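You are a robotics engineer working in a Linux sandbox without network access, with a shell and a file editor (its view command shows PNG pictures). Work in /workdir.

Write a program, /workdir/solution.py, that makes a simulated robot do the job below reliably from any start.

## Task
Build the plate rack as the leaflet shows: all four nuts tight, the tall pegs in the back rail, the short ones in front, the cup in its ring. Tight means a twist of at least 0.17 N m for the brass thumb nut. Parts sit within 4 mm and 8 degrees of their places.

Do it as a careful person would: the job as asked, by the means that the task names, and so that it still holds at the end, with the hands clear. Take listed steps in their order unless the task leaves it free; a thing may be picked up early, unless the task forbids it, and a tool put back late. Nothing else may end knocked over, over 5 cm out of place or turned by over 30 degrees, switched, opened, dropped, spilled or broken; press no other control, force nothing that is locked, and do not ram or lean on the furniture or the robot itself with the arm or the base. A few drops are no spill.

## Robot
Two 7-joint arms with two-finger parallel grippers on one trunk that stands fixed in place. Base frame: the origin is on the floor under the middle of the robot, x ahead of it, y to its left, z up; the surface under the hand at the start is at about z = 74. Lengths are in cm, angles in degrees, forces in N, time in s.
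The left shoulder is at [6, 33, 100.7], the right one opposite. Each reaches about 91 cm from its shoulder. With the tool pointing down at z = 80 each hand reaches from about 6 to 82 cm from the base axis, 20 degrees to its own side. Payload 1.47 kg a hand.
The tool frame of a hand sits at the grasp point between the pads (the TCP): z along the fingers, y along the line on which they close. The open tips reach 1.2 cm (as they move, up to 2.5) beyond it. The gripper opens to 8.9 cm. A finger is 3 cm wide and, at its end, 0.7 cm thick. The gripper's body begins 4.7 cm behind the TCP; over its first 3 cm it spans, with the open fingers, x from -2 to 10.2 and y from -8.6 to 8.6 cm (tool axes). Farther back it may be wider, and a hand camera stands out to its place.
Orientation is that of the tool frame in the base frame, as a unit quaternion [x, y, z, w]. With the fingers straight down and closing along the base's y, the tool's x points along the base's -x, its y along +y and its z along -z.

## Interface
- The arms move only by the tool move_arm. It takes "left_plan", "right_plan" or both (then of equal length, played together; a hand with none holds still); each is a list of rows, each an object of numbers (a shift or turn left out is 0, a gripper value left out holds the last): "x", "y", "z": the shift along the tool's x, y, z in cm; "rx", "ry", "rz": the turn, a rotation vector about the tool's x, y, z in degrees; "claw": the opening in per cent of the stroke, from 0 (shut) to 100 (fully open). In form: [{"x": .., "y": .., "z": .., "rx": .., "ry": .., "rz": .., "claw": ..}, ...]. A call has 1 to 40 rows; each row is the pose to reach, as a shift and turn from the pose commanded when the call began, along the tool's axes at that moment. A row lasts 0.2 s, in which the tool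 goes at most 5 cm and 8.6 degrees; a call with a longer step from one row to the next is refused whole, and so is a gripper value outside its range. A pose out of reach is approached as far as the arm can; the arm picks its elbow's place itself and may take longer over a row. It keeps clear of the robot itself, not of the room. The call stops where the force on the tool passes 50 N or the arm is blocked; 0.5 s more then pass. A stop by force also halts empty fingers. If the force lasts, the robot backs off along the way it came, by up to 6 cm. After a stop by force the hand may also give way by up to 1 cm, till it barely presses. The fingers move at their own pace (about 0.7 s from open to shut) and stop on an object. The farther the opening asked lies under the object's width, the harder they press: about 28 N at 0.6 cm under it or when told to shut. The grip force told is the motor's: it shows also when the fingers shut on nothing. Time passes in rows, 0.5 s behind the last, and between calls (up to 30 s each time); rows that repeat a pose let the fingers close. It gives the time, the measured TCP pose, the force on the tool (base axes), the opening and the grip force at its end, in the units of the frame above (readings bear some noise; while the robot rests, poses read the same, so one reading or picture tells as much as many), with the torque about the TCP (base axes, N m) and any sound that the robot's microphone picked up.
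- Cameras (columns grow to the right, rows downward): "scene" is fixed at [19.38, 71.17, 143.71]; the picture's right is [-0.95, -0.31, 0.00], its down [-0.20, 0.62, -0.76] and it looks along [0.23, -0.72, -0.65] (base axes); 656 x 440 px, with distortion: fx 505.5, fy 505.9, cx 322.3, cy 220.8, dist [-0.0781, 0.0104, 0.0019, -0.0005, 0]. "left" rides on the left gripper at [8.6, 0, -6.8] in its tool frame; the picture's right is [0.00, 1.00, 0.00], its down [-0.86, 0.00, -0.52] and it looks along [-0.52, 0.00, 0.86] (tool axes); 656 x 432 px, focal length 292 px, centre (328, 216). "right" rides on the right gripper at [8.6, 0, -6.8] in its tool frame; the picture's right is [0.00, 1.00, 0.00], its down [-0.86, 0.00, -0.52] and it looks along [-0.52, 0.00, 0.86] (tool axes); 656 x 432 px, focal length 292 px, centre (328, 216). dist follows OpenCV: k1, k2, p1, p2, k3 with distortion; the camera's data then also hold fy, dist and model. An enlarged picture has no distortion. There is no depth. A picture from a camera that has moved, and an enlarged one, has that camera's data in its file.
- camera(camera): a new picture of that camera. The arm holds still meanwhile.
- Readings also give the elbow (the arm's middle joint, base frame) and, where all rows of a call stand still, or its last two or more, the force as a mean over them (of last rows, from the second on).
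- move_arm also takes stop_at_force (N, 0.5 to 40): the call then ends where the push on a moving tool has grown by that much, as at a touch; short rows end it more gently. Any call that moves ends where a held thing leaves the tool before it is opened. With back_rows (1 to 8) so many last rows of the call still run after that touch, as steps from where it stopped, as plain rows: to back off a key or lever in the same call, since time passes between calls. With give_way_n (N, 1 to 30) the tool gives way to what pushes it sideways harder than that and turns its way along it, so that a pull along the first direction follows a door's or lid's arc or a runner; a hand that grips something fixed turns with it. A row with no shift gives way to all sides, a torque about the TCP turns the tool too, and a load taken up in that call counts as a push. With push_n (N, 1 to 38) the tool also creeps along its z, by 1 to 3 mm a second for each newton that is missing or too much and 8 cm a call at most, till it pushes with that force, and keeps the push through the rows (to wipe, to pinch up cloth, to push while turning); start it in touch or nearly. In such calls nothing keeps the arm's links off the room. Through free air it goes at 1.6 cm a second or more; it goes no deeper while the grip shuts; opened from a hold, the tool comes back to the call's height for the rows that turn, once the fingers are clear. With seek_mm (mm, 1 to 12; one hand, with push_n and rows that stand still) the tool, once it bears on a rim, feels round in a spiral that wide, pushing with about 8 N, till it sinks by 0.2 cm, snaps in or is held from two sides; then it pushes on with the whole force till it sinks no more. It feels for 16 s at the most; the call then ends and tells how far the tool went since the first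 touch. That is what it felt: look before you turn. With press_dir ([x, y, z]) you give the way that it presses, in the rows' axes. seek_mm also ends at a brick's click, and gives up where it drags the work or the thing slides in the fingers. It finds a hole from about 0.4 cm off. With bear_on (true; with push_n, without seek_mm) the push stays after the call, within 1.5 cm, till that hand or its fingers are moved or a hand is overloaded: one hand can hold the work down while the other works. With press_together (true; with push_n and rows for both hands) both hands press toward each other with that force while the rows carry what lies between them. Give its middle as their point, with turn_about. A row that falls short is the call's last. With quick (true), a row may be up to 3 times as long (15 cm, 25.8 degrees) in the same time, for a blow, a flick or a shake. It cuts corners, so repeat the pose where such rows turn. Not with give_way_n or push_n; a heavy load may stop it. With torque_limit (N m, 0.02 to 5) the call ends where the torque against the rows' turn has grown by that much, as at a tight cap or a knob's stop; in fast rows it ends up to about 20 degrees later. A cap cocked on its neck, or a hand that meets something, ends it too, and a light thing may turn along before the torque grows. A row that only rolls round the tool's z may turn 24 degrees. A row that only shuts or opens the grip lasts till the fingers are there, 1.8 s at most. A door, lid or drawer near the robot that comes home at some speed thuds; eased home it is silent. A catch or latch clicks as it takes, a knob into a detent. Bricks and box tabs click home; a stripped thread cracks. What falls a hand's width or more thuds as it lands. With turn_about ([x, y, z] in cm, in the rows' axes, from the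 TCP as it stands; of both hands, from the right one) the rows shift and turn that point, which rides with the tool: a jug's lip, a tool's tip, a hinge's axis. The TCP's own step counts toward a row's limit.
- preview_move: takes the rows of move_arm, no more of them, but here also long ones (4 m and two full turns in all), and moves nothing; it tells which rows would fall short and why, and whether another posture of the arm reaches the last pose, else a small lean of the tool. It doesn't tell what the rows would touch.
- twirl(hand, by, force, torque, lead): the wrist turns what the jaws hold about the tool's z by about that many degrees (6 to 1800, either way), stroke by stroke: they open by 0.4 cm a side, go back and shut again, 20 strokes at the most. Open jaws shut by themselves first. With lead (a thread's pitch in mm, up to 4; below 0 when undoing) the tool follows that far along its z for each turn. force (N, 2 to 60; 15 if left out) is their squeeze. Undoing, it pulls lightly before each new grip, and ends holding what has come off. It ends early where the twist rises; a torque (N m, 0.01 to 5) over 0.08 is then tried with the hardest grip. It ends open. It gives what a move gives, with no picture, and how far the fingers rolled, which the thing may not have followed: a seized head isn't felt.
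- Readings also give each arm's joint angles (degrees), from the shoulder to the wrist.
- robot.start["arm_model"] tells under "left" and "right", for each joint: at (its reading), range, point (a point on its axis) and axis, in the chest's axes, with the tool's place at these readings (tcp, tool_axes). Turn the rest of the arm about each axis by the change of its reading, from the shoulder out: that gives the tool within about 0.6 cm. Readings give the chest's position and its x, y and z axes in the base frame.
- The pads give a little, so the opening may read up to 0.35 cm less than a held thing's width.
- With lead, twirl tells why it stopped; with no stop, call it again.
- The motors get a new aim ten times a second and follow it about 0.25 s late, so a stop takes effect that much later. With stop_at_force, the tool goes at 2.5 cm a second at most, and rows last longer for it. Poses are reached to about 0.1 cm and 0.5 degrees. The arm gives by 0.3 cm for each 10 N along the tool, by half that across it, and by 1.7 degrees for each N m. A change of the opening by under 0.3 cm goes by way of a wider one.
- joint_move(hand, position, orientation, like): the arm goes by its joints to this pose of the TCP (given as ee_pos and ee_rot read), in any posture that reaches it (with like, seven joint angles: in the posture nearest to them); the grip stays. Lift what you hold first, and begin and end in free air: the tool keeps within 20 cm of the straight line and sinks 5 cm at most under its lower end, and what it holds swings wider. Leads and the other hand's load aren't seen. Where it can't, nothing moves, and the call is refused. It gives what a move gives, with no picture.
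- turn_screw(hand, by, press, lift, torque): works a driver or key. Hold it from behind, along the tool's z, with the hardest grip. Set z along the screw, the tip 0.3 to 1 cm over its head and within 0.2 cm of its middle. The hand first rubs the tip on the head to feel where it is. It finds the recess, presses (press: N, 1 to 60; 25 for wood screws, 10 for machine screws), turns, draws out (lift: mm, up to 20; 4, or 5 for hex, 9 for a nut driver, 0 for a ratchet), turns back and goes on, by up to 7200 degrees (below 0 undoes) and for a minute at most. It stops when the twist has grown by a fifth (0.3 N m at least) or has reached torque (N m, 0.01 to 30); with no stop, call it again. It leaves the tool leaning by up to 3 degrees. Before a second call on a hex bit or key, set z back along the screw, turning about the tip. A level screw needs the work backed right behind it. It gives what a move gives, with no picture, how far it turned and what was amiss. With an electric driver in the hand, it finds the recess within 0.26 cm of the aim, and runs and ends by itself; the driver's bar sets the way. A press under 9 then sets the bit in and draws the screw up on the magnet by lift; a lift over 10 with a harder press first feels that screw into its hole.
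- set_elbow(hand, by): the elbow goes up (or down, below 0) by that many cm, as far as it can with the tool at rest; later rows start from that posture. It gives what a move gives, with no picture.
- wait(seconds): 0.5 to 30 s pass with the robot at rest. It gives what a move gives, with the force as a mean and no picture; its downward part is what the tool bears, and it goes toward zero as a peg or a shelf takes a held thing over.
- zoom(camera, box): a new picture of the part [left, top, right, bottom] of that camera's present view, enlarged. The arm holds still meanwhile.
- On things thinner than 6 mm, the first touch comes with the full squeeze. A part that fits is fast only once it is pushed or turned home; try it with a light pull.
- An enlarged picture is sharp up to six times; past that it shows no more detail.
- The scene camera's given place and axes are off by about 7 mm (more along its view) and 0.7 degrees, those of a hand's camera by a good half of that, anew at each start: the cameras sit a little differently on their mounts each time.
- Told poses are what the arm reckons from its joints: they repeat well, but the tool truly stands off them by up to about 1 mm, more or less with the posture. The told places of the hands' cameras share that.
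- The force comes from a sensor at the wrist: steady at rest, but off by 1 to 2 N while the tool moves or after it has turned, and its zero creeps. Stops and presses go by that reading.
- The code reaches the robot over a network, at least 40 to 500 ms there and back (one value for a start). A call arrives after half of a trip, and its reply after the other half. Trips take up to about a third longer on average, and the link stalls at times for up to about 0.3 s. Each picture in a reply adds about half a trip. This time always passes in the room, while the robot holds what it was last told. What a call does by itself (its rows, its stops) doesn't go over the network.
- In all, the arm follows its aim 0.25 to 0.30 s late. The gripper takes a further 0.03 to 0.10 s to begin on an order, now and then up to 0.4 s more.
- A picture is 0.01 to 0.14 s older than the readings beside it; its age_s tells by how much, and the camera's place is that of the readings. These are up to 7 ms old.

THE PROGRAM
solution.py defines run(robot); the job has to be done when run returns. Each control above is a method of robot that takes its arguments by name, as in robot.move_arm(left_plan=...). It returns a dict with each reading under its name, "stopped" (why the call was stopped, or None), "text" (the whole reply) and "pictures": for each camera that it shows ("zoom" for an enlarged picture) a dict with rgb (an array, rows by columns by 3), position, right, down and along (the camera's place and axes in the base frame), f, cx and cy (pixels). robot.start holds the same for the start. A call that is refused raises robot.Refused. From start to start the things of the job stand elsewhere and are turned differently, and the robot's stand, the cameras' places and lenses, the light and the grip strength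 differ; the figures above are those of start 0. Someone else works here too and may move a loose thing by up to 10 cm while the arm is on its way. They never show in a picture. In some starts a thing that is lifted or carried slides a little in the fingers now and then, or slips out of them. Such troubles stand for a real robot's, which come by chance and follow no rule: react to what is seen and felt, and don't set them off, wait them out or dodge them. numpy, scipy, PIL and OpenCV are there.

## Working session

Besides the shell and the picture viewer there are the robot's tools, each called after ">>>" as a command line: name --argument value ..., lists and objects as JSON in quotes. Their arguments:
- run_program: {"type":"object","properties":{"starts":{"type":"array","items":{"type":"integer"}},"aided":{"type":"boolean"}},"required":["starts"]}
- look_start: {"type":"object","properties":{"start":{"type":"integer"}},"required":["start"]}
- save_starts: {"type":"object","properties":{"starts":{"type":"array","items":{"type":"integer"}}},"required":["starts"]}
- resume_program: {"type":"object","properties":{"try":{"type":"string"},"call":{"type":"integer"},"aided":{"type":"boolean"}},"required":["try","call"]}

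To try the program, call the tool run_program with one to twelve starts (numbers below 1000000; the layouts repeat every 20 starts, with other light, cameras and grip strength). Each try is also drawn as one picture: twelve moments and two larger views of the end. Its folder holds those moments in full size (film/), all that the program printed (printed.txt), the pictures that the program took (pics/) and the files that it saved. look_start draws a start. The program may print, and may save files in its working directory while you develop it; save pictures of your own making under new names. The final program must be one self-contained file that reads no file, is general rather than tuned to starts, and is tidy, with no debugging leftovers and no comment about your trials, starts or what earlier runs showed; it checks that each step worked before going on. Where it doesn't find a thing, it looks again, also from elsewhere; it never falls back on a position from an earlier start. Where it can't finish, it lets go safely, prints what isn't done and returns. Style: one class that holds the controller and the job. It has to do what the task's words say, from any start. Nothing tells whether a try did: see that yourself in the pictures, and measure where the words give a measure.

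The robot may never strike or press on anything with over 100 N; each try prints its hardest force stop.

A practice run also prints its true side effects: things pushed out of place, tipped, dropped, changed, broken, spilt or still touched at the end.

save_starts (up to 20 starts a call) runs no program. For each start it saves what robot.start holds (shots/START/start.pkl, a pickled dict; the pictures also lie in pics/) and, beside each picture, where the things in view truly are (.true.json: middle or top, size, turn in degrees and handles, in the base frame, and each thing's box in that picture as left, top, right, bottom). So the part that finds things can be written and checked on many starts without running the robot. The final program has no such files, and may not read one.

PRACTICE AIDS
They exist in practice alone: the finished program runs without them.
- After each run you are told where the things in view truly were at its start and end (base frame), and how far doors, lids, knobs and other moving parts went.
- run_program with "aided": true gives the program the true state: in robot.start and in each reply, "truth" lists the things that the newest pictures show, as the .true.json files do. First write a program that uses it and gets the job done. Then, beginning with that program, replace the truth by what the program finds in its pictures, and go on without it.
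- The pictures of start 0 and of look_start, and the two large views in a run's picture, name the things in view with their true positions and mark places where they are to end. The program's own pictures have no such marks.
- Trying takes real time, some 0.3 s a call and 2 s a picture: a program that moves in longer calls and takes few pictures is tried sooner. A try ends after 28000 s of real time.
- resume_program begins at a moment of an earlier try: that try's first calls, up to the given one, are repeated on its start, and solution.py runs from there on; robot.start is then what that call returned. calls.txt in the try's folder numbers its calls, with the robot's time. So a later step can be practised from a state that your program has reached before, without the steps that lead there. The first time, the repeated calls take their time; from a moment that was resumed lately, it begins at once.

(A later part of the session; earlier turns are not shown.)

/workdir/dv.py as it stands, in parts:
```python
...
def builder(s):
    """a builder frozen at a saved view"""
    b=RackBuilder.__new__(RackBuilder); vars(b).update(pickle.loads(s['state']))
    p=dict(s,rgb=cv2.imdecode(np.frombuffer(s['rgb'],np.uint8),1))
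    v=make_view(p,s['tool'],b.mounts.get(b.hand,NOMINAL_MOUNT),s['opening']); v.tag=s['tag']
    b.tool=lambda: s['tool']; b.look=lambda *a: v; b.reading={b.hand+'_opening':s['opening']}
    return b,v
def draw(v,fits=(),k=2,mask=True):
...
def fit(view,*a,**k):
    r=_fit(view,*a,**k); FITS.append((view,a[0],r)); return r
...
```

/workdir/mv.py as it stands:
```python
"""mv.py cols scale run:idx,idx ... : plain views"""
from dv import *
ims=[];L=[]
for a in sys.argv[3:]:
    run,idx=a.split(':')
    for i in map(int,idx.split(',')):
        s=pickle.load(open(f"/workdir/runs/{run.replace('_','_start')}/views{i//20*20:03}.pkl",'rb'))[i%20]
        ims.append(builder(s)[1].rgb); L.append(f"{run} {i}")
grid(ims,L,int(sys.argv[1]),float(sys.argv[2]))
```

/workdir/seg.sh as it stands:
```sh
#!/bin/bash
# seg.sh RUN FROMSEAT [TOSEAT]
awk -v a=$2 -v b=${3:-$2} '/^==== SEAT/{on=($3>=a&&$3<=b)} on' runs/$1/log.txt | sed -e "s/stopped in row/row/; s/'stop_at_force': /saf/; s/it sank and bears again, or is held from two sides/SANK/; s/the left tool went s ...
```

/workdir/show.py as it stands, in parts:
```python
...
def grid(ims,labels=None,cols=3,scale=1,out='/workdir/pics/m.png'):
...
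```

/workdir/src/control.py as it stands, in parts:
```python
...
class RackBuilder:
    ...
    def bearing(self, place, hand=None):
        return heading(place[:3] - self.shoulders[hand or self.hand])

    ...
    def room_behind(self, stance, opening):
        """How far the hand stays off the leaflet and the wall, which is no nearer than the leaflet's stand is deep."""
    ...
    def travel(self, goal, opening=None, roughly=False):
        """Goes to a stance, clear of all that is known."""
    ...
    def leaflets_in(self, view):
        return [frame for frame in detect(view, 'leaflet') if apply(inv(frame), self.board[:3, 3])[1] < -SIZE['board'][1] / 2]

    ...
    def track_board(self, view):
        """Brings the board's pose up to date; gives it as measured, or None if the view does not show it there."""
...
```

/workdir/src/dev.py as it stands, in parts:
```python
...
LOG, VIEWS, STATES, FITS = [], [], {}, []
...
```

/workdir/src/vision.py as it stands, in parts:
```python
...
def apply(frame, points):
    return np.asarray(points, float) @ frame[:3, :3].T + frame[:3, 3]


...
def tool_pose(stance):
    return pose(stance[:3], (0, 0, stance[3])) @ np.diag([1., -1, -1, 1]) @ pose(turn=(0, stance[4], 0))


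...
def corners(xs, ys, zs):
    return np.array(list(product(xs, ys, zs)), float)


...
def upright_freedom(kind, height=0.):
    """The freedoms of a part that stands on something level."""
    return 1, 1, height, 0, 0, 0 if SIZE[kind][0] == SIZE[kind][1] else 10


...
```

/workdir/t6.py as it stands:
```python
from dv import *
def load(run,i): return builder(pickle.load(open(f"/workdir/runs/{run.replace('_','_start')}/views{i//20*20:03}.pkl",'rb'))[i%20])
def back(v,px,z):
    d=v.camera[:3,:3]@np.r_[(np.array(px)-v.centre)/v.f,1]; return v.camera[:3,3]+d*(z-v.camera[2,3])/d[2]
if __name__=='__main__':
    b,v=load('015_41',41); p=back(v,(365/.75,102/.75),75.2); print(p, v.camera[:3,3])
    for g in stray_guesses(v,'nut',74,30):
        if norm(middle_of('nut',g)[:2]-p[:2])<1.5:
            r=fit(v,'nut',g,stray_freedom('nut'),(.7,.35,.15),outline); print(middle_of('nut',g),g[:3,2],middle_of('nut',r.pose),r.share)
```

>>> run_program --starts '[60,61,62,63,64,65,66,67,68,69,70,71]'

```text
start 60: the program ran to its end; ended at 1359 s after 678 calls; force stops 0; side effects: none; picture: runs/016_start60/film.png
truly, at the start (base frame, cm): blue drip board middle [52.7, 5.8, 76.8], turned -91.0 degrees; notched bearer middle [48.7, 28.8, 75.0], turned -96.0 degrees; peg rail middle [30.4, 6.2, 75.0], turned -87.0 degrees; notched bearer middle [55.9, 35.2, 75.0], turned -91.0 degrees; peg rail middle [36.8, 6.2, 75.0], turned -83.0 degrees; short peg middle [59.7, -24.4, 77.9], turned -83.0 degrees; short peg middle [56.1, -24.8, 77.9], turned -83.0 degrees; short peg middle [52.6, -25.3, 77.9], turned -83.0 degrees; short peg middle [49.0, -25.7, 77.9], turned -83.0 degrees; short peg middle [45.4, -26.1, 77.9], turned -83.0 degrees; tall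 peg middle [60.4, -29.9, 80.1], turned -83.0 degrees; tall peg middle [56.8, -30.4, 80.1], turned -83.0 degrees; tall peg middle [53.2, -30.8, 80.1], turned -83.0 degrees; tall peg middle [49.7, -31.2, 80.1], turned -83.0 degrees; tall peg middle [46.1, -31.7, 80.1], turned -83.0 degrees; cutlery cup middle [34.3, 32.9, 78.5], turned -77.0 degrees
truly, at the end (base frame, cm): blue drip board middle [52.5, 5.8, 76.8], turned -91.0 degrees; notched bearer middle [52.4, -1.4, 76.2], turned -91.0 degrees; peg rail middle [56.8, 9.7, 77.4], turned -91.0 degrees; notched bearer middle [52.8, 21.0, 76.2], turned -91.0 degrees; peg rail middle [48.4, 10.0, 77.4], turned -91.0 degrees; short peg middle [48.2, 3.2, 80.3], turned -78.0 degrees; short peg middle [48.3, 6.5, 80.3], turned -1.0 degrees; short peg middle [48.4, 10.0, 80.3], turned -2.0 degrees; short peg middle [48.5, 13.3, 80.3], turned -1.0 degrees; short peg middle [48.5, 16.7, 80.3], turned -1.0 degrees; tall peg middle [56.7, 2.9, 82.5], turned 2.0 degrees; tall peg middle [56.7, 6.3, 82.5], turned -2.0 degrees; tall peg middle [56.8, 9.7, 82.5], turned 19.0 degrees; tall peg middle [56.9, 13.1, 82.5], turned -12.0 degrees; tall peg middle [56.9, 16.5, 82.5], turned -106.0 degrees; cutlery cup middle [52.3, -7.7, 79.7], turned -48.0 degrees
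Trying again: the fingers did not get hold of the bearer.
Trying again: the bearer slipped out of the fingers.
The rack is built.

start 61: the program ran to its end; ended at 252 s after 117 calls; force stops 0; side effects: none; picture: runs/016_start61/film.png
truly, at the start (base frame, cm): blue drip board middle [47.3, 24.9, 76.8], turned -91.0 degrees; notched bearer middle [33.6, 54.4, 75.0], turned -60.0 degrees; peg rail middle [27.2, 23.2, 75.0], turned -82.0 degrees; notched bearer middle [59.1, 53.8, 75.0], turned -96.0 degrees; peg rail middle [36.2, 35.4, 75.0], turned -89.0 degrees; short peg middle [59.7, -6.0, 77.9], turned -104.0 degrees; short peg middle [56.2, -5.1, 77.9], turned -104.0 degrees; short peg middle [52.7, -4.2, 77.9], turned -104.0 degrees; short peg middle [49.2, -3.4, 77.9], turned -104.0 degrees; short peg middle [45.7, -2.5, 77.9], turned -104.0 degrees; tall peg middle [58.3, -11.4, 80.1], turned -104.0 degrees; tall peg middle [54.8, -10.5, 80.1], turned -104.0 degrees; tall peg middle [51.3, -9.7, 80.1], turned -104.0 degrees; tall peg middle [47.8, -8.8, 80.1], turned -104.0 degrees; tall peg middle [44.3, -7.9, 80.1], turned -104.0 degrees; cutlery cup middle [28.4, 41.8, 78.5], turned 104.0 degrees
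truly, at the end (base frame, cm): blue drip board middle [47.2, 24.9, 76.8], turned -91.0 degrees; notched bearer middle [47.1, 17.7, 76.2], turned -91.0 degrees; peg rail middle [27.2, 23.2, 75.0], turned -82.0 degrees; notched bearer middle [47.6, 40.1, 76.2], turned -92.0 degrees; peg rail middle [36.2, 35.4, 75.0], turned -89.0 degrees; short peg middle [59.5, -7.9, 77.9], turned -110.0 degrees; short peg middle [56.1, -6.8, 77.9], turned -122.0 degrees; short peg middle [52.6, -5.5, 77.9], turned -112.0 degrees; short peg middle [49.4, -4.3, 77.9], turned -110.0 degrees; short peg middle [46.0, -3.0, 77.9], turned -110.0 degrees; tall peg middle [54.2, -12.0, 80.1], turned -110.0 degrees; tall peg middle [50.8, -10.8, 80.1], turned -110.0 degrees; tall peg middle [47.5, -9.5, 80.1], turned -110.0 degrees; tall peg middle [44.2, -8.6, 80.2], turned -114.0 degrees; cutlery cup middle [28.4, 41.8, 78.5], turned 104.0 degrees; brass thumb nut middle [34.5, 17.0, 74.7], turned -89.0 degrees
Stopped: no board is to be seen. Not done: rail, rail, nut, nut, nut, nut, tall peg, tall peg, tall peg, tall peg, tall peg, short peg, short peg, short peg, short peg, short peg, cup

start 62: the program ran to its end; ended at 1186 s after 590 calls; force stops 0; side effects: none; picture: runs/016_start62/film.png
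truly, at the start (base frame, cm): blue drip board middle [60.6, 23.1, 76.8], turned -86.0 degrees; notched bearer middle [59.8, 51.2, 75.0], turned -79.0 degrees; peg rail middle [42.7, 24.4, 75.0], turned -83.0 degrees; notched bearer middle [43.5, 57.5, 75.0], turned -63.0 degrees; peg rail middle [48.3, 23.1, 75.0], turned -90.0 degrees; short peg middle [75.2, -2.7, 77.9], turned -90.0 degrees; short peg middle [71.6, -2.7, 77.9], turned -90.0 degrees; short peg middle [68.0, -2.7, 77.9], turned -90.0 degrees; short peg middle [64.4, -2.7, 77.9], turned -90.0 degrees; short peg middle [60.8, -2.7, 77.9], turned -90.0 degrees; tall peg middle [75.2, -8.3, 80.1], turned -90.0 degrees; tall peg middle [71.6, -8.3, 80.1], turned -90.0 degrees; tall peg middle [68.0, -8.3, 80.1], turned -90.0 degrees; tall peg middle [64.4, -8.3, 80.1], turned -90.0 degrees; tall peg middle [60.8, -8.3, 80.1], turned -90.0 degrees; cutlery cup middle [46.5, 46.2, 78.5], turned -103.0 degrees
truly, at the end (base frame, cm): blue drip board middle [60.1, 23.3, 76.8], turned -86.0 degrees; notched bearer middle [59.2, 38.5, 76.2], turned -87.0 degrees; peg rail middle [64.1, 27.5, 77.4], turned -86.0 degrees; notched bearer middle [60.6, 16.1, 76.2], turned -86.0 degrees; peg rail middle [55.7, 27.0, 77.4], turned -86.0 degrees; short peg middle [56.1, 20.2, 80.3], turned -132.0 degrees; short peg middle [55.9, 23.6, 80.3], turned -177.0 degrees; short peg middle [55.7, 26.9, 80.3], turned -176.0 degrees; short peg middle [55.5, 30.3, 80.3], turned -176.0 degrees; short peg middle [55.3, 33.7, 80.3], turned -176.0 degrees; tall peg middle [64.5, 20.7, 82.5], turned -129.0 degrees; tall peg middle [64.3, 24.1, 82.5], turned -162.0 degrees; tall peg middle [64.1, 27.5, 82.5], turned -162.0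 degrees; tall peg middle [63.9, 30.9, 82.5], turned -176.0 degrees; tall peg middle [63.6, 34.3, 82.5], turned -176.0 degrees; cutlery cup middle [61.1, 9.8, 79.7], turned -114.0 degrees
Trying again: the cup was not where it had been seen.
The rack is built.

start 63: the program ran to its end; ended at 1046 s after 573 calls; force stops 0; side effects: none; picture: runs/016_start63/film.png
truly, at the start (base frame, cm): blue drip board middle [44.8, 16.4, 76.8], turned -90.0 degrees; notched bearer middle [43.8, 40.2, 75.0], turned 102.0 degrees; peg rail middle [26.3, 26.6, 75.0], turned -87.0 degrees; notched bearer middle [49.2, 48.5, 75.0], turned 77.0 degrees; peg rail middle [32.6, 17.3, 75.0], turned -88.0 degrees; short peg middle [55.0, -10.1, 77.9], turned -109.0 degrees; short peg middle [51.6, -8.9, 77.9], turned -109.0 degrees; short peg middle [48.2, -7.8, 77.9], turned -109.0 degrees; short peg middle [44.8, -6.6, 77.9], turned -109.0 degrees; short peg middle [41.4, -5.4, 77.9], turned -109.0 degrees; tall peg middle [53.2, -15.4, 80.1], turned -109.0 degrees; tall peg middle [49.8, -14.2, 80.1], turned -109.0 degrees; tall peg middle [46.4, -13.1, 80.1], turned -109.0 degrees; tall peg middle [43.0, -11.9, 80.1], turned -109.0 degrees; tall peg middle [39.6, -10.7, 80.1], turned -109.0 degrees; cutlery cup middle [33.2, 50.8, 78.5], turned -104.0 degrees
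truly, at the end (base frame, cm): blue drip board middle [44.5, 16.4, 76.8], turned -90.0 degrees; notched bearer middle [44.4, 9.2, 76.2], turned 90.0 degrees; peg rail middle [48.7, 20.3, 77.4], turned -90.0 degrees; notched bearer middle [44.6, 31.5, 76.2], turned 90.0 degrees; peg rail middle [40.3, 20.4, 77.4], turned -90.0 degrees; short peg middle [40.3, 13.6, 80.3], turned -148.0 degrees; short peg middle [40.3, 17.0, 80.3], turned 180.0 degrees; short peg middle [40.3, 20.4, 80.3], turned -178.0 degrees; short peg middle [40.3, 23.8, 80.3], turned 180.0 degrees; short peg middle [40.4, 27.2, 80.3], turned 180.0 degrees; tall peg middle [48.7, 13.5, 82.5], turned -150.0 degrees; tall peg middle [48.7, 16.9, 82.5], turned 180.0 degrees; tall peg middle [48.7, 20.3, 82.5], turned 179.0 degrees; tall peg middle [48.7, 23.7, 82.5], turned -170.0 degrees; tall peg middle [48.7, 27.1, 82.5], turned 180.0 degrees; cutlery cup middle [44.5, 2.8, 79.7], turned 166.0 degrees
The rack is built.

start 64: the program ran to its end; ended at 1143 s after 514 calls; force stops 0; side effects: none; picture: runs/016_start64/film.png
truly, at the start (base frame, cm): blue drip board middle [50.0, 8.9, 76.8], turned -93.0 degrees; notched bearer middle [48.7, 31.5, 75.0], turned -86.0 degrees; peg rail middle [32.3, 13.4, 75.0], turned -97.0 degrees; notched bearer middle [49.4, 41.8, 75.0], turned -84.0 degrees; peg rail middle [38.1, 10.7, 75.0], turned -91.0 degrees; short peg middle [57.8, -21.6, 77.9], turned -119.0 degrees; short peg middle [54.6, -19.9, 77.9], turned -119.0 degrees; short peg middle [51.5, -18.2, 77.9], turned -119.0 degrees; short peg middle [48.3, -16.4, 77.9], turned -119.0 degrees; short peg middle [45.2, -14.7, 77.9], turned -119.0 degrees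; tall peg middle [55.1, -26.5, 80.1], turned -119.0 degrees; tall peg middle [52.0, -24.8, 80.1], turned -119.0 degrees; tall peg middle [48.8, -23.1, 80.1], turned -119.0 degrees; tall peg middle [45.6, -21.4, 80.1], turned -119.0 degrees; tall peg middle [42.5, -19.6, 80.1], turned -119.0 degrees; cutlery cup middle [35.9, 39.8, 78.5], turned -112.0 degrees
truly, at the end (base frame, cm): blue drip board middle [49.7, 9.0, 76.8], turned -93.0 degrees; notched bearer middle [49.3, 1.8, 76.2], turned -93.0 degrees; peg rail middle [45.7, 13.2, 77.4], turned -93.0 degrees; notched bearer middle [50.4, 24.2, 76.2], turned -93.0 degrees; peg rail middle [54.0, 12.7, 77.4], turned -93.0 degrees; short peg middle [57.8, -21.6, 77.9], turned -119.0 degrees; short peg middle [54.6, -19.9, 77.9], turned -119.0 degrees; short peg middle [51.5, -18.2, 77.9], turned -119.0 degrees; short peg middle [48.3, -16.4, 77.9], turned -119.0 degrees; short peg middle [45.2, -14.7, 77.9], turned -119.0 degrees; tall peg middle [55.1, -26.5, 80.1], turned -119.0 degrees; tall peg middle [52.0, -24.8, 80.1], turned -119.0 degrees; tall peg middle [48.8, -23.1, 80.1], turned -119.0 degrees; tall peg middle [45.6, -21.4, 80.1], turned -119.0 degrees; tall peg middle [42.5, -19.6, 80.1], turned -119.0 degrees; cutlery cup middle [35.9, 39.8, 78.5], turned -112.0 degrees
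Trying again: the rail slipped out of the fingers.
Trying again: the rail had to be turned upright first.
Trying again: the nut slipped out of the fingers.
Trying again: the fingers did not get hold of the nut.
Trying again: the nut was not where it had been seen.
Trying again: the fingers did not get hold of the nut.
Trying again: the fingers did not get hold of the nut.
Trying again: the fingers did not get hold of the nut.
Trying again: the fingers did not get hold of the nut.
Trying again: the fingers did not get hold of the nut.
Trying again: the fingers did not get hold of the nut.
Trying again: the fingers did not get hold of the nut.
Trying again: the fingers did not get hold of the nut.
Stopped: a step went wrong time and again. Not done: nut, tall peg, tall peg, tall peg, tall peg, tall peg, short peg, short peg, short peg, short peg, short peg, cup

start 65: the program ran to its end; ended at 1204 s after 609 calls; force stops 0; side effects: none; picture: runs/016_start65/film.png
truly, at the start (base frame, cm): blue drip board middle [46.4, 15.5, 76.8], turned -95.0 degrees; notched bearer middle [48.1, 37.4, 75.0], turned -90.0 degrees; peg rail middle [26.5, 13.5, 75.0], turned -83.0 degrees; notched bearer middle [53.8, 45.6, 75.0], turned -89.0 degrees; peg rail middle [33.3, 13.1, 75.0], turned -90.0 degrees; short peg middle [51.6, -11.6, 77.9], turned -101.0 degrees; short peg middle [48.1, -10.9, 77.9], turned -101.0 degrees; short peg middle [44.5, -10.2, 77.9], turned -101.0 degrees; short peg middle [41.0, -9.5, 77.9], turned -101.0 degrees; short peg middle [37.5, -8.8, 77.9], turned -101.0 degrees; tall peg middle [50.5, -17.1, 80.1], turned -101.0 degrees; tall peg middle [47.0, -16.4, 80.1], turned -101.0 degrees; tall peg middle [43.5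, -15.7, 80.1], turned -101.0 degrees; tall peg middle [39.9, -15.0, 80.1], turned -101.0 degrees; tall peg middle [36.4, -14.3, 80.1], turned -101.0 degrees; cutlery cup middle [30.4, 41.6, 78.5], turned -119.0 degrees
truly, at the end (base frame, cm): blue drip board middle [46.2, 15.5, 76.8], turned -96.0 degrees; notched bearer middle [45.5, 8.4, 76.2], turned -96.0 degrees; peg rail middle [50.7, 19.0, 77.4], turned -96.0 degrees; notched bearer middle [47.6, 30.6, 76.2], turned -96.0 degrees; peg rail middle [42.4, 19.9, 77.4], turned -96.0 degrees; short peg middle [41.7, 13.2, 80.3], turned -155.0 degrees; short peg middle [42.0, 16.5, 80.3], turned 175.0 degrees; short peg middle [42.3, 19.9, 80.3], turned 174.0 degrees; short peg middle [42.7, 23.3, 80.3], turned 174.0 degrees; short peg middle [43.0, 26.7, 80.3], turned 174.0 degrees; tall peg middle [50.1, 12.3, 82.5], turned -156.0 degrees; tall peg middle [50.4, 15.6, 82.5], turned 174.0 degrees; tall peg middle [50.8, 19.0, 82.5], turned 174.0 degrees; tall peg middle [51.1, 22.4, 82.5], turned 174.0 degrees; tall peg middle [51.4, 25.8, 82.5], turned 174.0 degrees; cutlery cup middle [44.9, 2.0, 79.7], turned -140.0 degrees
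The rack is built.

start 66: the program ran to its end; ended at 1146 s after 622 calls; force stops 0; side effects: none; picture: runs/016_start66/film.png
truly, at the start (base frame, cm): blue drip board middle [51.4, 6.6, 76.8], turned -91.0 degrees; notched bearer middle [48.5, 27.7, 75.0], turned -92.0 degrees; peg rail middle [30.2, 16.4, 75.0], turned -91.0 degrees; notched bearer middle [56.0, 37.8, 75.0], turned 101.0 degrees; peg rail middle [38.3, 9.8, 75.0], turned -99.0 degrees; short peg middle [56.0, -17.6, 77.9], turned -74.0 degrees; short peg middle [52.5, -18.6, 77.9], turned -74.0 degrees; short peg middle [49.1, -19.6, 77.9], turned -74.0 degrees; short peg middle [45.6, -20.5, 77.9], turned -74.0 degrees; short peg middle [42.1, -21.5, 77.9], turned -74.0 degrees; tall peg middle [57.5, -23.0, 80.1], turned -74.0 degrees; tall peg middle [54.0, -24.0, 80.1], turned -74.0 degrees; tall peg middle [50.6, -25.0, 80.1], turned -74.0 degrees; tall peg middle [47.1, -25.9, 80.1], turned -74.0 degrees; tall peg middle [43.7, -26.9, 80.1], turned -74.0 degrees; cutlery cup middle [39.2, 36.6, 78.5], turned -98.0 degrees
truly, at the end (base frame, cm): blue drip board middle [51.3, 6.6, 76.8], turned -91.0 degrees; notched bearer middle [51.1, -0.7, 76.2], turned -91.0 degrees; peg rail middle [55.5, 10.5, 77.4], turned -91.0 degrees; notched bearer middle [51.5, 21.8, 76.2], turned 89.0 degrees; peg rail middle [47.1, 10.7, 77.4], turned -91.0 degrees; short peg middle [47.0, 3.9, 80.3], turned -1.0 degrees; short peg middle [47.1, 7.3, 80.3], turned -1.0 degrees; short peg middle [47.1, 10.7, 80.3], turned -1.0 degrees; short peg middle [47.2, 14.1, 80.3], turned -1.0 degrees; short peg middle [47.2, 17.5, 80.3], turned 4.0 degrees; tall peg middle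 [55.4, 3.6, 82.5], turned -1.0 degrees; tall peg middle [55.4, 7.1, 82.5], turned -1.0 degrees; tall peg middle [55.5, 10.5, 82.5], turned -1.0 degrees; tall peg middle [55.6, 13.9, 82.5], turned -105.0 degrees; tall peg middle [55.6, 17.3, 82.5], turned -106.0 degrees; cutlery cup middle [51.1, -7.0, 79.7], turned 171.0 degrees
The rack is built.

start 67: the program ran to its end; ended at 1420 s after 713 calls; force stops 0; side effects: none; picture: runs/016_start67/film.png
truly, at the start (base frame, cm): blue drip board middle [47.9, 7.4, 76.8], turned -89.0 degrees; notched bearer middle [60.1, 37.0, 75.0], turned 113.0 degrees; peg rail middle [27.8, 9.4, 75.0], turned -88.0 degrees; notched bearer middle [43.3, 35.1, 75.0], turned -18.0 degrees; peg rail middle [35.0, 10.9, 75.0], turned -88.0 degrees; short peg middle [50.5, -18.1, 77.9], turned -96.0 degrees; short peg middle [46.9, -17.7, 77.9], turned -96.0 degrees; short peg middle [43.4, -17.3, 77.9], turned -96.0 degrees; short peg middle [39.8, -16.9, 77.9], turned -96.0 degrees; short peg middle [36.2, -16.5, 77.9], turned -96.0 degrees; tall peg middle [49.9, -23.6, 80.1], turned -96.0 degrees; tall peg middle [46.3, -23.2, 80.1], turned -96.0 degrees; tall peg middle [42.7, -22.8, 80.1], turned -96.0 degrees; tall peg middle [39.2, -22.4, 80.1], turned -96.0 degrees; tall peg middle [35.6, -22.0, 80.1], turned -96.0 degrees; cutlery cup middle [29.6, 31.5, 78.5], turned 63.0 degrees
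truly, at the end (base frame, cm): blue drip board middle [47.6, 7.6, 76.8], turned -89.0 degrees; notched bearer middle [47.2, 22.8, 76.2], turned 91.0 degrees; peg rail middle [51.7, 11.7, 77.4], turned -88.0 degrees; notched bearer middle [47.8, 0.4, 76.2], turned -89.0 degrees; peg rail middle [43.3, 11.4, 77.4], turned -89.0 degrees; short peg middle [43.5, 4.6, 80.3], turned -100.0 degrees; short peg middle [43.4, 8.0, 80.3], turned 5.0 degrees; short peg middle [43.3, 11.4, 80.3], turned 3.0 degrees; short peg middle [43.2, 14.9, 80.3], turned 12.0 degrees; short peg middle [43.1, 18.2, 80.3], turned 2.0 degrees; tall peg middle [51.9, 4.8, 82.5], turned 1.0 degrees; tall peg middle [51.8, 8.3, 82.5], turned 2.0 degrees; tall peg middle [51.7, 11.7, 82.5], turned -179.0 degrees; tall peg middle [51.6, 15.0, 82.5], turned -179.0 degrees; tall peg middle [51.5, 18.4, 82.5], turned -179.0 degrees; cutlery cup middle [48.0, -6.0, 79.7], turned 79.0 degrees
Trying again: the fingers did not get hold of the bearer.
Trying again: the bearer slipped out of the fingers.
Trying again: the nut slipped out of the fingers.
Trying again: the nut had to be turned upright first.
Trying again: the nut had to be turned upright first.
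The rack is built.

start 68: the program ran to its end; ended at 194 s after 90 calls; force stops 0; side effects: none; picture: runs/016_start68/film.png
truly, at the start (base frame, cm): blue drip board middle [57.4, 20.5, 76.8], turned -87.0 degrees; notched bearer middle [56.9, 42.8, 75.0], turned -81.0 degrees; peg rail middle [35.7, 21.6, 75.0], turned -88.0 degrees; notched bearer middle [55.7, 50.3, 75.0], turned 93.0 degrees; peg rail middle [43.7, 16.7, 75.0], turned -85.0 degrees; short peg middle [59.1, -6.6, 77.9], turned -67.0 degrees; short peg middle [55.8, -8.1, 77.9], turned -67.0 degrees; short peg middle [52.5, -9.5, 77.9], turned -67.0 degrees; short peg middle [49.2, -10.9, 77.9], turned -67.0 degrees; short peg middle [45.9, -12.3, 77.9], turned -67.0 degrees; tall peg middle [61.3, -11.8, 80.1], turned -67.0 degrees; tall peg middle [58.0, -13.2, 80.1], turned -67.0 degrees; tall peg middle [54.7, -14.6, 80.1], turned -67.0 degrees; tall peg middle [51.4, -16.1, 80.1], turned -67.0 degrees; tall peg middle [48.1, -17.5, 80.1], turned -67.0 degrees; cutlery cup middle [44.6, 43.5, 78.5], turned -97.0 degrees
truly, at the end (base frame, cm): blue drip board middle [57.4, 20.5, 76.8], turned -87.0 degrees; notched bearer middle [57.8, 13.3, 76.2], turned -88.0 degrees; peg rail middle [35.7, 21.6, 75.0], turned -88.0 degrees; notched bearer middle [64.8, 47.7, 75.0], turned 92.0 degrees; peg rail middle [43.7, 16.7, 75.0], turned -85.0 degrees; short peg middle [59.1, -6.6, 77.9], turned -67.0 degrees; short peg middle [55.8, -8.1, 77.9], turned -67.0 degrees; short peg middle [52.5, -9.5, 77.9], turned -67.0 degrees; short peg middle [49.2, -10.9, 77.9], turned -67.0 degrees; short peg middle [45.9, -12.3, 77.9], turned -67.0 degrees; tall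 peg middle [61.3, -11.8, 80.1], turned -67.0 degrees; tall peg middle [58.0, -13.2, 80.1], turned -67.0 degrees; tall peg middle [54.7, -14.6, 80.1], turned -67.0 degrees; tall peg middle [51.4, -16.1, 80.1], turned -67.0 degrees; tall peg middle [48.1, -17.5, 80.1], turned -67.0 degrees; cutlery cup middle [44.6, 43.5, 78.5], turned -97.0 degrees
Trying again: the fingers did not get hold of the bearer.
Stopped: no bearer is to be seen. Not done: bearer, rail, rail, nut, nut, nut, nut, tall peg, tall peg, tall peg, tall peg, tall peg, short peg, short peg, short peg, short peg, short peg, cup

start 69: the program ran to its end; ended at 1151 s after 597 calls; force stops 0; side effects: none; picture: runs/016_start69/film.png
truly, at the start (base frame, cm): blue drip board middle [54.9, 16.3, 76.8], turned -91.0 degrees; notched bearer middle [55.2, 38.6, 75.0], turned -85.0 degrees; peg rail middle [38.8, 15.0, 75.0], turned -89.0 degrees; notched bearer middle [42.6, 46.1, 75.0], turned -115.0 degrees; peg rail middle [43.4, 11.5, 75.0], turned -89.0 degrees; short peg middle [67.5, -17.6, 77.9], turned -119.0 degrees; short peg middle [64.4, -15.9, 77.9], turned -119.0 degrees; short peg middle [61.2, -14.1, 77.9], turned -119.0 degrees; short peg middle [58.1, -12.4, 77.9], turned -119.0 degrees; short peg middle [55.0, -10.6, 77.9], turned -119.0 degrees; tall peg middle [64.8, -22.5, 80.1], turned -119.0 degrees; tall peg middle [61.7, -20.8, 80.1], turned -119.0 degrees; tall peg middle [58.5, -19.0, 80.1], turned -119.0 degrees; tall peg middle [55.4, -17.3, 80.1], turned -119.0 degrees; tall peg middle [52.2, -15.5, 80.1], turned -119.0 degrees; cutlery cup middle [38.2, 36.0, 78.5], turned -120.0 degrees
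truly, at the end (base frame, cm): blue drip board middle [54.3, 16.3, 76.8], turned -92.0 degrees; notched bearer middle [54.8, 31.5, 76.2], turned -93.0 degrees; peg rail middle [58.7, 20.1, 77.4], turned -92.0 degrees; notched bearer middle [54.1, 9.1, 76.2], turned -92.0 degrees; peg rail middle [50.3, 20.4, 77.4], turned -92.0 degrees; short peg middle [50.0, 13.6, 80.3], turned -78.0 degrees; short peg middle [50.2, 17.0, 80.3], turned -1.0 degrees; short peg middle [50.3, 20.4, 80.3], turned 178.0 degrees; short peg middle [50.4, 23.8, 80.3], turned 178.0 degrees; short peg middle [50.5, 27.2, 80.3], turned 178.0 degrees; tall peg middle [58.4, 13.3, 82.5], turned -2.0 degrees; tall peg middle [58.6, 16.7, 82.5], turned -178.0 degrees; tall peg middle [58.7, 20.1, 82.5], turned 178.0 degrees; tall peg middle [58.8, 23.5, 82.5], turned 178.0 degrees; tall peg middle [58.9, 26.9, 82.5], turned 178.0 degrees; cutlery cup middle [53.9, 2.8, 79.7], turned 148.0 degrees
The rack is built.

start 70: the program ran to its end; ended at 1306 s after 621 calls; force stops 0; side effects: none; picture: runs/016_start70/film.png
truly, at the start (base frame, cm): blue drip board middle [57.3, 2.0, 76.8], turned -91.0 degrees; notched bearer middle [56.1, 26.6, 75.0], turned -98.0 degrees; peg rail middle [34.6, -1.3, 75.0], turned -91.0 degrees; notched bearer middle [62.8, 34.5, 75.0], turned -92.0 degrees; peg rail middle [43.4, 6.3, 75.0], turned -76.0 degrees; short peg middle [66.9, -26.8, 77.9], turned -105.0 degrees; short peg middle [63.4, -25.9, 77.9], turned -105.0 degrees; short peg middle [59.9, -25.0, 77.9], turned -105.0 degrees; short peg middle [56.4, -24.1, 77.9], turned -105.0 degrees; short peg middle [52.9, -23.2, 77.9], turned -105.0 degrees; tall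 peg middle [65.5, -32.2, 80.1], turned -105.0 degrees; tall peg middle [62.0, -31.3, 80.1], turned -105.0 degrees; tall peg middle [58.5, -30.4, 80.1], turned -105.0 degrees; tall peg middle [55.0, -29.5, 80.1], turned -105.0 degrees; tall peg middle [51.5, -28.6, 80.1], turned -105.0 degrees; cutlery cup middle [41.0, 28.7, 78.5], turned 18.0 degrees
truly, at the end (base frame, cm): blue drip board middle [57.2, 2.0, 76.8], turned -91.0 degrees; notched bearer middle [57.1, -5.1, 76.2], turned -91.0 degrees; peg rail middle [53.1, 6.2, 77.4], turned -91.0 degrees; notched bearer middle [57.4, 17.2, 76.2], turned -91.0 degrees; peg rail middle [61.5, 6.0, 77.4], turned -91.0 degrees; short peg middle [53.0, -0.6, 80.3], turned 29.0 degrees; short peg middle [53.1, 2.8, 80.3], turned -1.0 degrees; short peg middle [53.1, 6.2, 80.3], turned 0.0 degrees; short peg middle [53.1, 9.6, 80.3], turned 0.0 degrees; short peg middle [53.2, 13.0, 80.3], turned 4.0 degrees; tall peg middle [61.4, -0.8, 82.5], turned 8.0 degrees; tall peg middle [61.5, 2.6, 82.5], turned -1.0 degrees; tall peg middle [61.5, 6.0, 82.5], turned 0.0 degrees; tall peg middle [61.6, 9.4, 82.5], turned 0.0 degrees; tall peg middle [61.6, 12.8, 82.5], turned -46.0 degrees; cutlery cup middle [57.1, -11.5, 79.7], turned 47.0 degrees
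The rack is built.

start 71: the program ran to its end; ended at 1182 s after 613 calls; force stops 0; side effects: none; picture: runs/016_start71/film.png
truly, at the start (base frame, cm): blue drip board middle [55.4, 11.5, 76.8], turned -88.0 degrees; notched bearer middle [53.1, 37.8, 75.0], turned -43.0 degrees; peg rail middle [35.3, 18.5, 75.0], turned -89.0 degrees; notched bearer middle [52.3, 47.5, 75.0], turned -96.0 degrees; peg rail middle [42.8, 16.8, 75.0], turned -85.0 degrees; short peg middle [60.6, -18.7, 77.9], turned -124.0 degrees; short peg middle [57.6, -16.7, 77.9], turned -124.0 degrees; short peg middle [54.6, -14.7, 77.9], turned -124.0 degrees; short peg middle [51.6, -12.7, 77.9], turned -124.0 degrees; short peg middle [48.6, -10.7, 77.9], turned -124.0 degrees; tall peg middle [57.5, -23.4, 80.1], turned -124.0 degrees; tall peg middle [54.5, -21.4, 80.1], turned -124.0 degrees; tall peg middle [51.5, -19.4, 80.1], turned -124.0 degrees; tall peg middle [48.5, -17.4, 80.1], turned -124.0 degrees; tall peg middle [45.5, -15.4, 80.1], turned -124.0 degrees; cutlery cup middle [38.2, 40.1, 78.5], turned 32.0 degrees
truly, at the end (base frame, cm): blue drip board middle [55.2, 11.5, 76.8], turned -88.0 degrees; notched bearer middle [55.5, 4.3, 76.2], turned -88.0 degrees; peg rail middle [59.2, 15.7, 77.4], turned -88.0 degrees; notched bearer middle [54.6, 26.7, 76.2], turned -88.0 degrees; peg rail middle [50.8, 15.3, 77.4], turned -88.0 degrees; short peg middle [51.1, 8.5, 80.3], turned 2.0 degrees; short peg middle [51.0, 11.9, 80.3], turned -178.0 degrees; short peg middle [50.9, 15.3, 80.3], turned -178.0 degrees; short peg middle [50.7, 18.7, 80.3], turned -177.0 degrees; short peg middle [50.6, 22.1, 80.3], turned -178.0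 degrees; tall peg middle [59.5, 8.9, 82.5], turned -163.0 degrees; tall peg middle [59.3, 12.3, 82.5], turned -178.0 degrees; tall peg middle [59.2, 15.6, 82.5], turned -178.0 degrees; tall peg middle [59.1, 19.1, 82.5], turned -177.0 degrees; tall peg middle [58.9, 22.5, 82.5], turned -178.0 degrees; cutlery cup middle [55.7, -2.1, 79.7], turned -56.0 degrees
Trying again: the bearer slipped out of the fingers.
Trying again: the rail was not where it had been seen.
The rack is built.
```

```bash
cd /workdir; python3 ev.py 016 | grep -v clean; W=150 ./seg.sh 016_start61 1 | grep -vE 'set_elbow|bring' | sed -n '9,48p' | cut -c1-140
```

```text
016_start60 
  0: miss s (z75.0 u1.0 0.84)
  1: slip s (z75.1 u1.0 0.83)
  7: s*2 x
016_start62 
  18: moved s (z78.5 u1.0 1.)
016_start64 
  2: slip s (z75.2 u-0.1 0.85)
  3: UP s (z75.0 u1.0 0.99)
  5: slip s x*2 (z75.2 u-0.0 0.94)
  6: miss s (z74.8 u1.0 0.96)
  7: moved s (z75.3 u-0.0 0.98) miss s (z75.3 u-0.0 0.98) miss s (z75.3 u-0.0 0.98) miss s (z75.2 u-0.0 0.97) miss s (z75.3 u-0.0 0.98) miss s (z75.2 u-0.0 0.98) miss s (z75.2 u-0.0 0.99) miss s (z75.2 u-0.0 0.98) miss
016_start67 
  1: miss s (z74.9 u1.0 0.84) slip s (z75.0 u1.0 0.83)
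  7: slip s (z74.8 u-1.0 0.9) UP s (z75.2 u0.0 0.98) UP s (z74.7 u1.0 0.96)
016_start68 
  1: miss s*16
016_start71 
  0: slip s (z75.0 u1.0 0.83)
  2: moved s (z75.0 u1.0 0.98)
#69 t149.4 l mv 13 [41.93 36.86 85.04] [-1.2 32.2 0.1] o2.41/23 J -3 11 -1 -82
#70 V28 measure_grip 1.1
grip bearer change [0. 0.07 -0.02 0. 0.18 0.45] 0.836 0.905
#71 V29 over_seat 1
board [0.11 0.05 -0.01 0. 0. -0.57] 0.632 0.363
#72 t153.5 l mv 7 [42.1 40.1 83.07] [-1.9 32.2 0.] o2.41/24 J -7 6 2 -109
#73 t157.7 l mv 34 {saf10} [42.12 40.21 81.4] [-1.8 32.2 0.1] F [0.1 0.3 0.7] M [-0.03 0.05 -0.02] o2.41/24 J -11 8 4 -125 row 17: FORCE LIN
gap bearer 2.93 [0.01 0.09]
#74 t164.5 l mv 3 {'push_n': 8, 'seek_mm': 2.5} [42.07 40.26 78.47] [-2. 32.7 0.4] F [-0.1 0.2 0.9] M [-0.04 0.03 -0.02] o2.41/24 J -15 8 8 
gap after seek bearer 0.0526 [-0.02 0.1]
#75 V30 sight 1
sight bearer [-0.01 -0.02 -0.02 0. 0.41 -0.07] 0.969 0.439
#76 t166.5 l mv 2 [42.07 40.26 78.47] [-2. 32.7 0.4] o3.31/0 J -15 8 8 -146
#77 t168.6 l mv 6 [42.07 40.22 82.98] [-1.9 32.6 0.4] o3.31/0 J -9 7 4 -111
#78 t172.0 l mv 12 [39.21 24.28 100.7] [7.6 15.2 -0.] o8.89/0 J -32 40 64 -3
#80 V31 view_from_above 1
board [0. -0.01 -0. 0. 0. 0.84] 0.0882 0.389
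#81 t176.4 l mv 7 [43.24 24.23 95.64] [8.5 15.1 0.1] o8.89/0 J 1 14 44 23
#82 V32 view_from_above 1
#83 t178.8 l mv 3 [43.75 24.48 95.7] [9.2 15.1 0.1] o8.89/0 J 0 14 44 23
#84 V33 view_from_above 1
#85 t182.3 l mv 9 [31.06 23.47 95.77] [24.6 14.8 -0.1] o8.89/0 J 6 21 61 42
#86 V34 view_from_above 1
#87 t186.5 l mv 12 [31.47 0.87 95.76] [33.9 14.9 -0.] o8.89/0 J -7 60 60 83
#88 V35 view_from_above 1
#89 t190.3 l mv 10 [47.81 -4.57 95.7] [42.1 14.9 -0.2] o8.89/0 J 1 58 76 111
#91 V36 view_from_above 1
#92 t197.9 l mv 22 [48.65 49.38 95.73] [42.7 15.1 -0.] o8.89/0 J -18 -1 43 30
#93 V37 view_from_above 1
#94 t201.7 l mv 10 [32.17 47.01 95.71] [50.8 15. -0.] o8.89/0 J -22 -2 54 33
#95 V38 view_from_above 1
#96 t208.3 l mv 24 [31.06 -14.4 95.74] [22. 14.8 -0.1] o8.89/0 J -56 114 63 79
#97 V39 view_from_above 1
#98 t214.0 l mv 20 [47.22 29.36 90.68] [-91.2 15.4 -0.1] o8.89/0 J -87 104 79 -47
#100 V40 view_from_above 1
#101 t218.7 l mv 3 [47.78 29.59 90.67] [-90.8 15.1 -0.1] o8.89/0 J -126 125 52 -98
#102 V41 view_from_above 1
#103 t222.2 l mv 9 [35.15 29.51 90.57] [-95.1 15. -0.] o8.89/0 J -143 140 56 -85
#104 V42 view_from_above 1
#105 t226.2 l mv 12 [37.42 6.77 90.63] [-125.8 14.7 0.] o8.89/0 J -108 142 52 -99
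```

```bash
cd /workdir; cat > t11.py <<'E'
from t6 import *
ims=[];L=[]
for i in (29,31,32):
    b,v=load('016_61',i); FITS.clear(); b.track_board(v); vv,k,r=FITS[-1]; ims.append(draw(vv,[r],2)); L.append(str(i))
grid(ims,L,3,.42)
E
python3 t11.py; grep -hE '^board \[.*\] [0-9.]+ [0-9.]+$' runs/016*/log.txt | awk '{print $(NF-1)}' | sort -n | head -12 | tr '\n' ' '; echo; for s in frame rack; do grep -hE "^$s \[" runs/016*/log.txt | awk '{print $(NF-1)}' | sort -n | head -8 | tr '\n' ' '; echo; done; grep -E '^(board|plan|stock)' runs/016_start61/log.txt | cut -c1-200
```

```text
board [ 0.11  0.05 -0.01  0.    0.   -0.57] 0.632 0.363
board [ 0.   -0.01 -0.    0.    0.    0.84] 0.088 0.389
board [ 0.   -0.03 -0.01  0.    0.    0.39] 0.059 0.389
0 0.0882 0.632 0.688 0.703 0.75 0.765 0.769 0.779 0.812 0.828 0.837 
0.889 0.953 0.975 0.984 0.985 0.985 0.986 0.986 
0.787 0.8 0.812 0.84 0.863 0.871 0.876 0.911 
board [47.8 29.13 74. -0. -0. -90.9] leaflet [57.82 30.11 74. 0. 0. -89.08]
board [47.27 28.89 74. -0. -0. -91.19] leaflet [57.1 30.99 74. 0. 0. -89.44]
stock [('bearer', ([58.97, 53.71, 173.71])), ('rail', ([36.16, 35.41, -89.34])), ('rail', ([27.15, 23.17, 97.96])), ('nut', ([31.39, 0.98, 0.])), ('nut', ([34.46, 16.96, 0.])), ('cup', ([28.36, 41.81,
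stock [('nut', ([38.6 , -13.27, 0.])), ('nut', ([37.46, -19.36, 0.]))]
stock [('bearer', ([33.53, 54.34, 29.99]))]
plan bearer left 0.293 [33.53 54.34 76.85 29.99 0.] [47.04 17.7 78.05 -1.19 0.] 0
board [-0.09 0.09 -0.03 0. 0. -0.01] 0.841 0.631
board [0.05 -0.13 -0.02 0. 0. 0.14] 0.963 0.725
plan bearer left 9.29 [53.5 54.31 77.26 -6.29 32.] [41.95 40.23 78.46 -1.07 32.] -5.5
board [0.11 0.05 -0.01 0. 0. -0.57] 0.632 0.363
board [0. -0.01 -0. 0. 0. 0.84] 0.0882 0.389
```

View /workdir/pics/m.png

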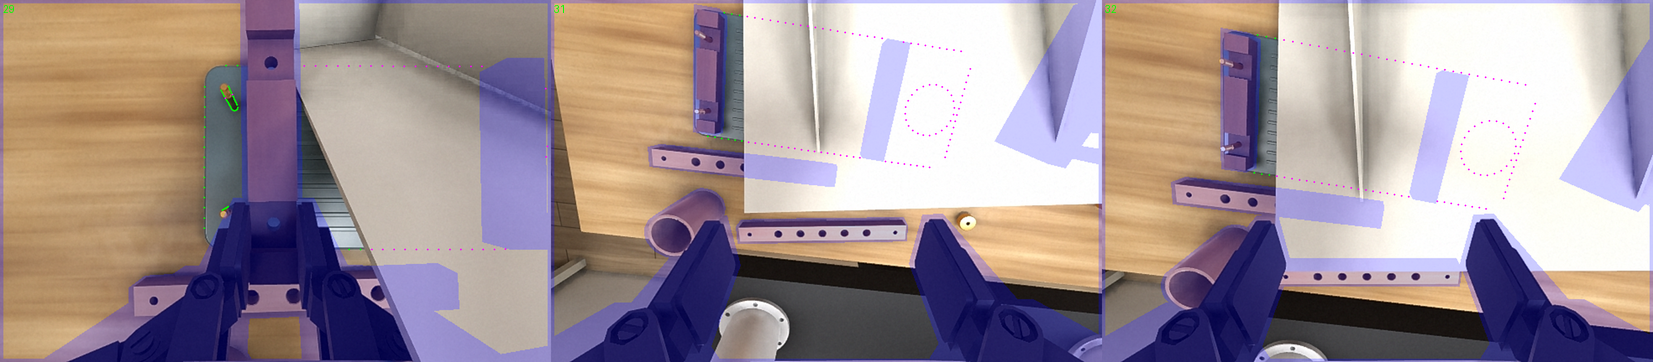

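```bash
cd /workdir; W=150 ./seg.sh 016_start61 1 | head -10 | cut -c1-140; python3 mv.py 3 .7 016_61:7,27,28; cat > t12.py <<'E'
from t6 import *
b,v=load('016_61',28); b.stance=np.array([53.55,54.35,77.26,-6.3,32.]); goal=np.array([41.93,36.86,85.04,-1.2,32])
b.glide=lambda s,o=None:[print(x,round(b.room_behind(x,2.4),1),apply(inv(b.leaflet)@tool_pose(x)@b.held.grip,corners((-7,7),(-1.2,1.2),(0,)))[:,:2].round(1).tolist()) for x in s]; b.wrist_roll=lambda:b.stance[3]-b.bearing(b.stance)
b.travel(goal)
E
python3 t12.py
```

```text
==== SEAT 1 call 62
plan bearer left 9.29 [53.5 54.31 77.26 -6.29 32.] [41.95 40.23 78.46 -1.07 32.] -5.5
#63 t137.9 l mv 16 [53.54 54.31 83.77] [-6.3 32.1 -0.] o3.31/0 J 16 -43 26 -98
#64 t139.6 l set_elbow {'by': 25} [53.54 54.29 83.77] [-6.3 32.1 -0.] o3.31/0 J -18 -7 18 -93
#65 V27 sight 1.4
sight bearer [-0.06 -0.06 0. 0. 0. 0.15] 0.98 1
#66 t141.9 l mv 5 [53.55 54.32 79.39] [-6.3 32.1 -0.] o3.31/0 J -20 -4 16 -107
#67 t144.4 l mv 8 {saf7} [53.59 54.33 77.27] [-6.3 32.1 -0.] F [0.2 -0.1 -0.3] M [0.01 0. 0.01] o3.31/0 J -20 -3 16 -113
#68 t145.9 l mv 2 [53.58 54.33 77.27] [-6.3 32.1 -0.] o2.41/24 J -20 -3 16 -113
#69 t149.4 l mv 13 [41.93 36.86 85.04] [-1.2 32.2 0.1] o2.41/23 J -3 11 -1 -82
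[53.55 54.35 78.77 -6.3  32.  ] -8.5 [[-22.4, -5.0], [-24.8, -4.7], [-20.7, 8.9], [-23.1, 9.2]]
[53.55 54.35 80.27 -6.3  32.  ] -8.1 [[-22.4, -5.0], [-24.8, -4.7], [-20.7, 8.9], [-23.1, 9.2]]
[52.1  52.16 80.27 -5.66 32.  ] -6.9 [[-20.2, -6.4], [-22.6, -6.2], [-18.7, 7.5], [-21.1, 7.7]]
[50.64 49.98 81.57 -5.03 32.  ] -5.1 [[-18.0, -7.9], [-20.4, -7.7], [-16.6, 6.0], [-19.0, 6.3]]
[49.19 47.79 83.07 -4.39 32.  ] -3.2 [[-15.8, -9.4], [-18.2, -9.1], [-14.6, 4.6], [-17.0, 4.8]]
[47.74 45.61 84.57 -3.75 32.  ] -1.4 [[-13.6, -10.8], [-16.0, -10.6], [-12.6, 3.1], [-15.0, 3.3]]
[46.29 43.42 84.57 -3.11 32.  ] 0.1 [[-11.4, -12.3], [-13.8, -12.1], [-10.5, 1.7], [-12.9, 1.8]]
[44.84 41.23 84.57 -2.48 32.  ] 1.6 [[-9.2, -13.7], [-11.6, -13.6], [-8.5, 0.2], [-10.9, 0.4]]
[43.38 39.05 85.04 -1.84 32.  ] 3.2 [[-7.1, -15.2], [-9.4, -15.1], [-6.5, -1.2], [-8.9, -1.1]]
[41.93 36.86 85.04 -1.2  32.  ] 4.7 [[-4.9, -16.7], [-7.3, -16.6], [-4.4, -2.7], [-6.8, -2.6]]
[41.93 36.86 85.04 -1.2  32.  ] 4.7 [[-4.9, -16.7], [-7.3, -16.6], [-4.4, -2.7], [-6.8, -2.6]]
```

View /workdir/pics/m.png

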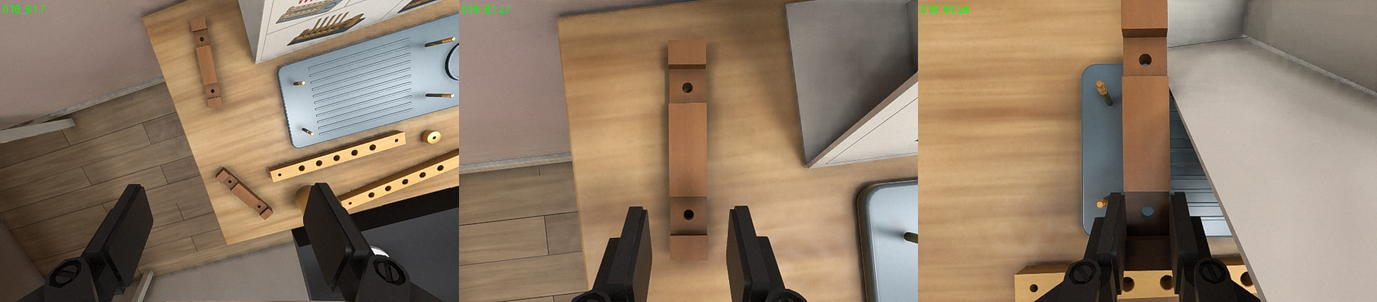

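```bash
cd /workdir; cat > t13.py <<'E'
from t6 import *
import dv; dv.log=lambda *a:0
ims=[];L=[];out=[]
for d in sorted(glob.glob('runs/01[2356]_*')):
    run=d[5:].replace('start',''); V=pickle.load(open(d+'/views000.pkl','rb')); I=[i for i,s in enumerate(V) if s['tag']=='survey']
    if len(I)<2: continue
    b,v=builder(V[I[-1]]); b.board=pickle.loads(V[I[-1]+1]['state'])['board']; F=b.leaflets_in(v)
    if not F: out.append(run+' none'); continue
    r=fit(v,'leaflet',F[0],upright_freedom('leaflet')); o=apply(inv(F[0]),apply(b.board,(4,0,0)))
    out.append(f'{run} {o[0]:.1f} {r.share:.2f} {r.seen:.2f}')
    if abs(o[0])>2.5 or r.share<.85: ims.append(draw(v,[r],2)); L.append(out[-1])
print(' | '.join(out)); grid(ims[:6],L[:6],3,.4)
E
python3 t13.py
```

```text
Traceback (most recent call last):
  File "/workdir/t13.py", line 5, in <module>
    run=d[5:].replace('start',''); V=pickle.load(open(d+'/views000.pkl','rb')); I=[i for i,s in enumerate(V) if s['tag']=='survey']
                                                 ~~~~^^^^^^^^^^^^^^^^^^^^^^^^
FileNotFoundError: [Errno 2] No such file or directory: 'runs/012_start40/views000.pkl'
```

View /workdir/pics/m.png

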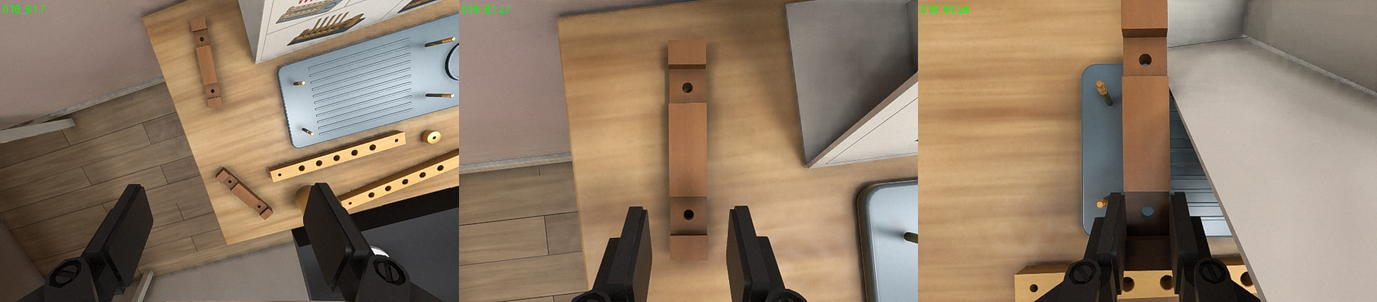

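```bash
cd /workdir; sed -i "s/01\[2356\]/01[3456]/" t13.py; python3 t13.py
```

```text
Traceback (most recent call last):
  File "/workdir/t13.py", line 7, in <module>
    b,v=builder(V[I[-1]]); b.board=pickle.loads(V[I[-1]+1]['state'])['board']; F=b.leaflets_in(v)
                                                ~^^^^^^^^^
IndexError: list index out of range
```

```bash
cd /workdir; sed -i "s/V\[I\[-1\]+1\]/V[min(19,I[-1]+1)]/" t13.py; python3 t13.py
```

```text
013_40 -0.7 0.96 0.85 | 013_42 none | 013_45 none | 013_47 none | 013_48 none | 013_49 4.5 0.92 0.74 | 013_50 0.9 0.97 0.84 | 013_52 0.4 0.92 0.75 | 013_53 none | 014_41 -0.5 0.94 0.84 | 014_42 none | 014_44 5.1 0.93 0.84 | 014_46 5.4 0.98 0.85 | 014_47 none | 014_51 5.8 0.93 0.75 | 014_54 0.6 0.99 0.77 | 014_55 4.8 0.92 0.87 | 014_56 3.5 0.96 0.84 | 014_57 -1.5 0.93 0.84 | 015_41 -0.5 0.94 0.84 | 015_43 4.2 0.94 0.72 | 015_44 5.2 0.93 0.84 | 015_46 5.3 0.94 0.84 | 015_51 5.8 0.93 0.75 | 015_54 none | 015_58 none | 015_59 5.4 1.00 0.76 | 016_60 -0.6 0.96 0.83 | 016_61 none | 016_62 4.2 1.00 0.73 | 016_63 4.2 0.95 0.72 | 016_64 5.2 0.93 0.84 | 016_65 2.3 0.92 0.79 | 016_66 5.3 0.92 0.85 | 016_67 none | 016_68 none | 016_69 3.4 0.94 0.76 | 016_70 0.8 0.96 0.84 | 016_71 none
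```

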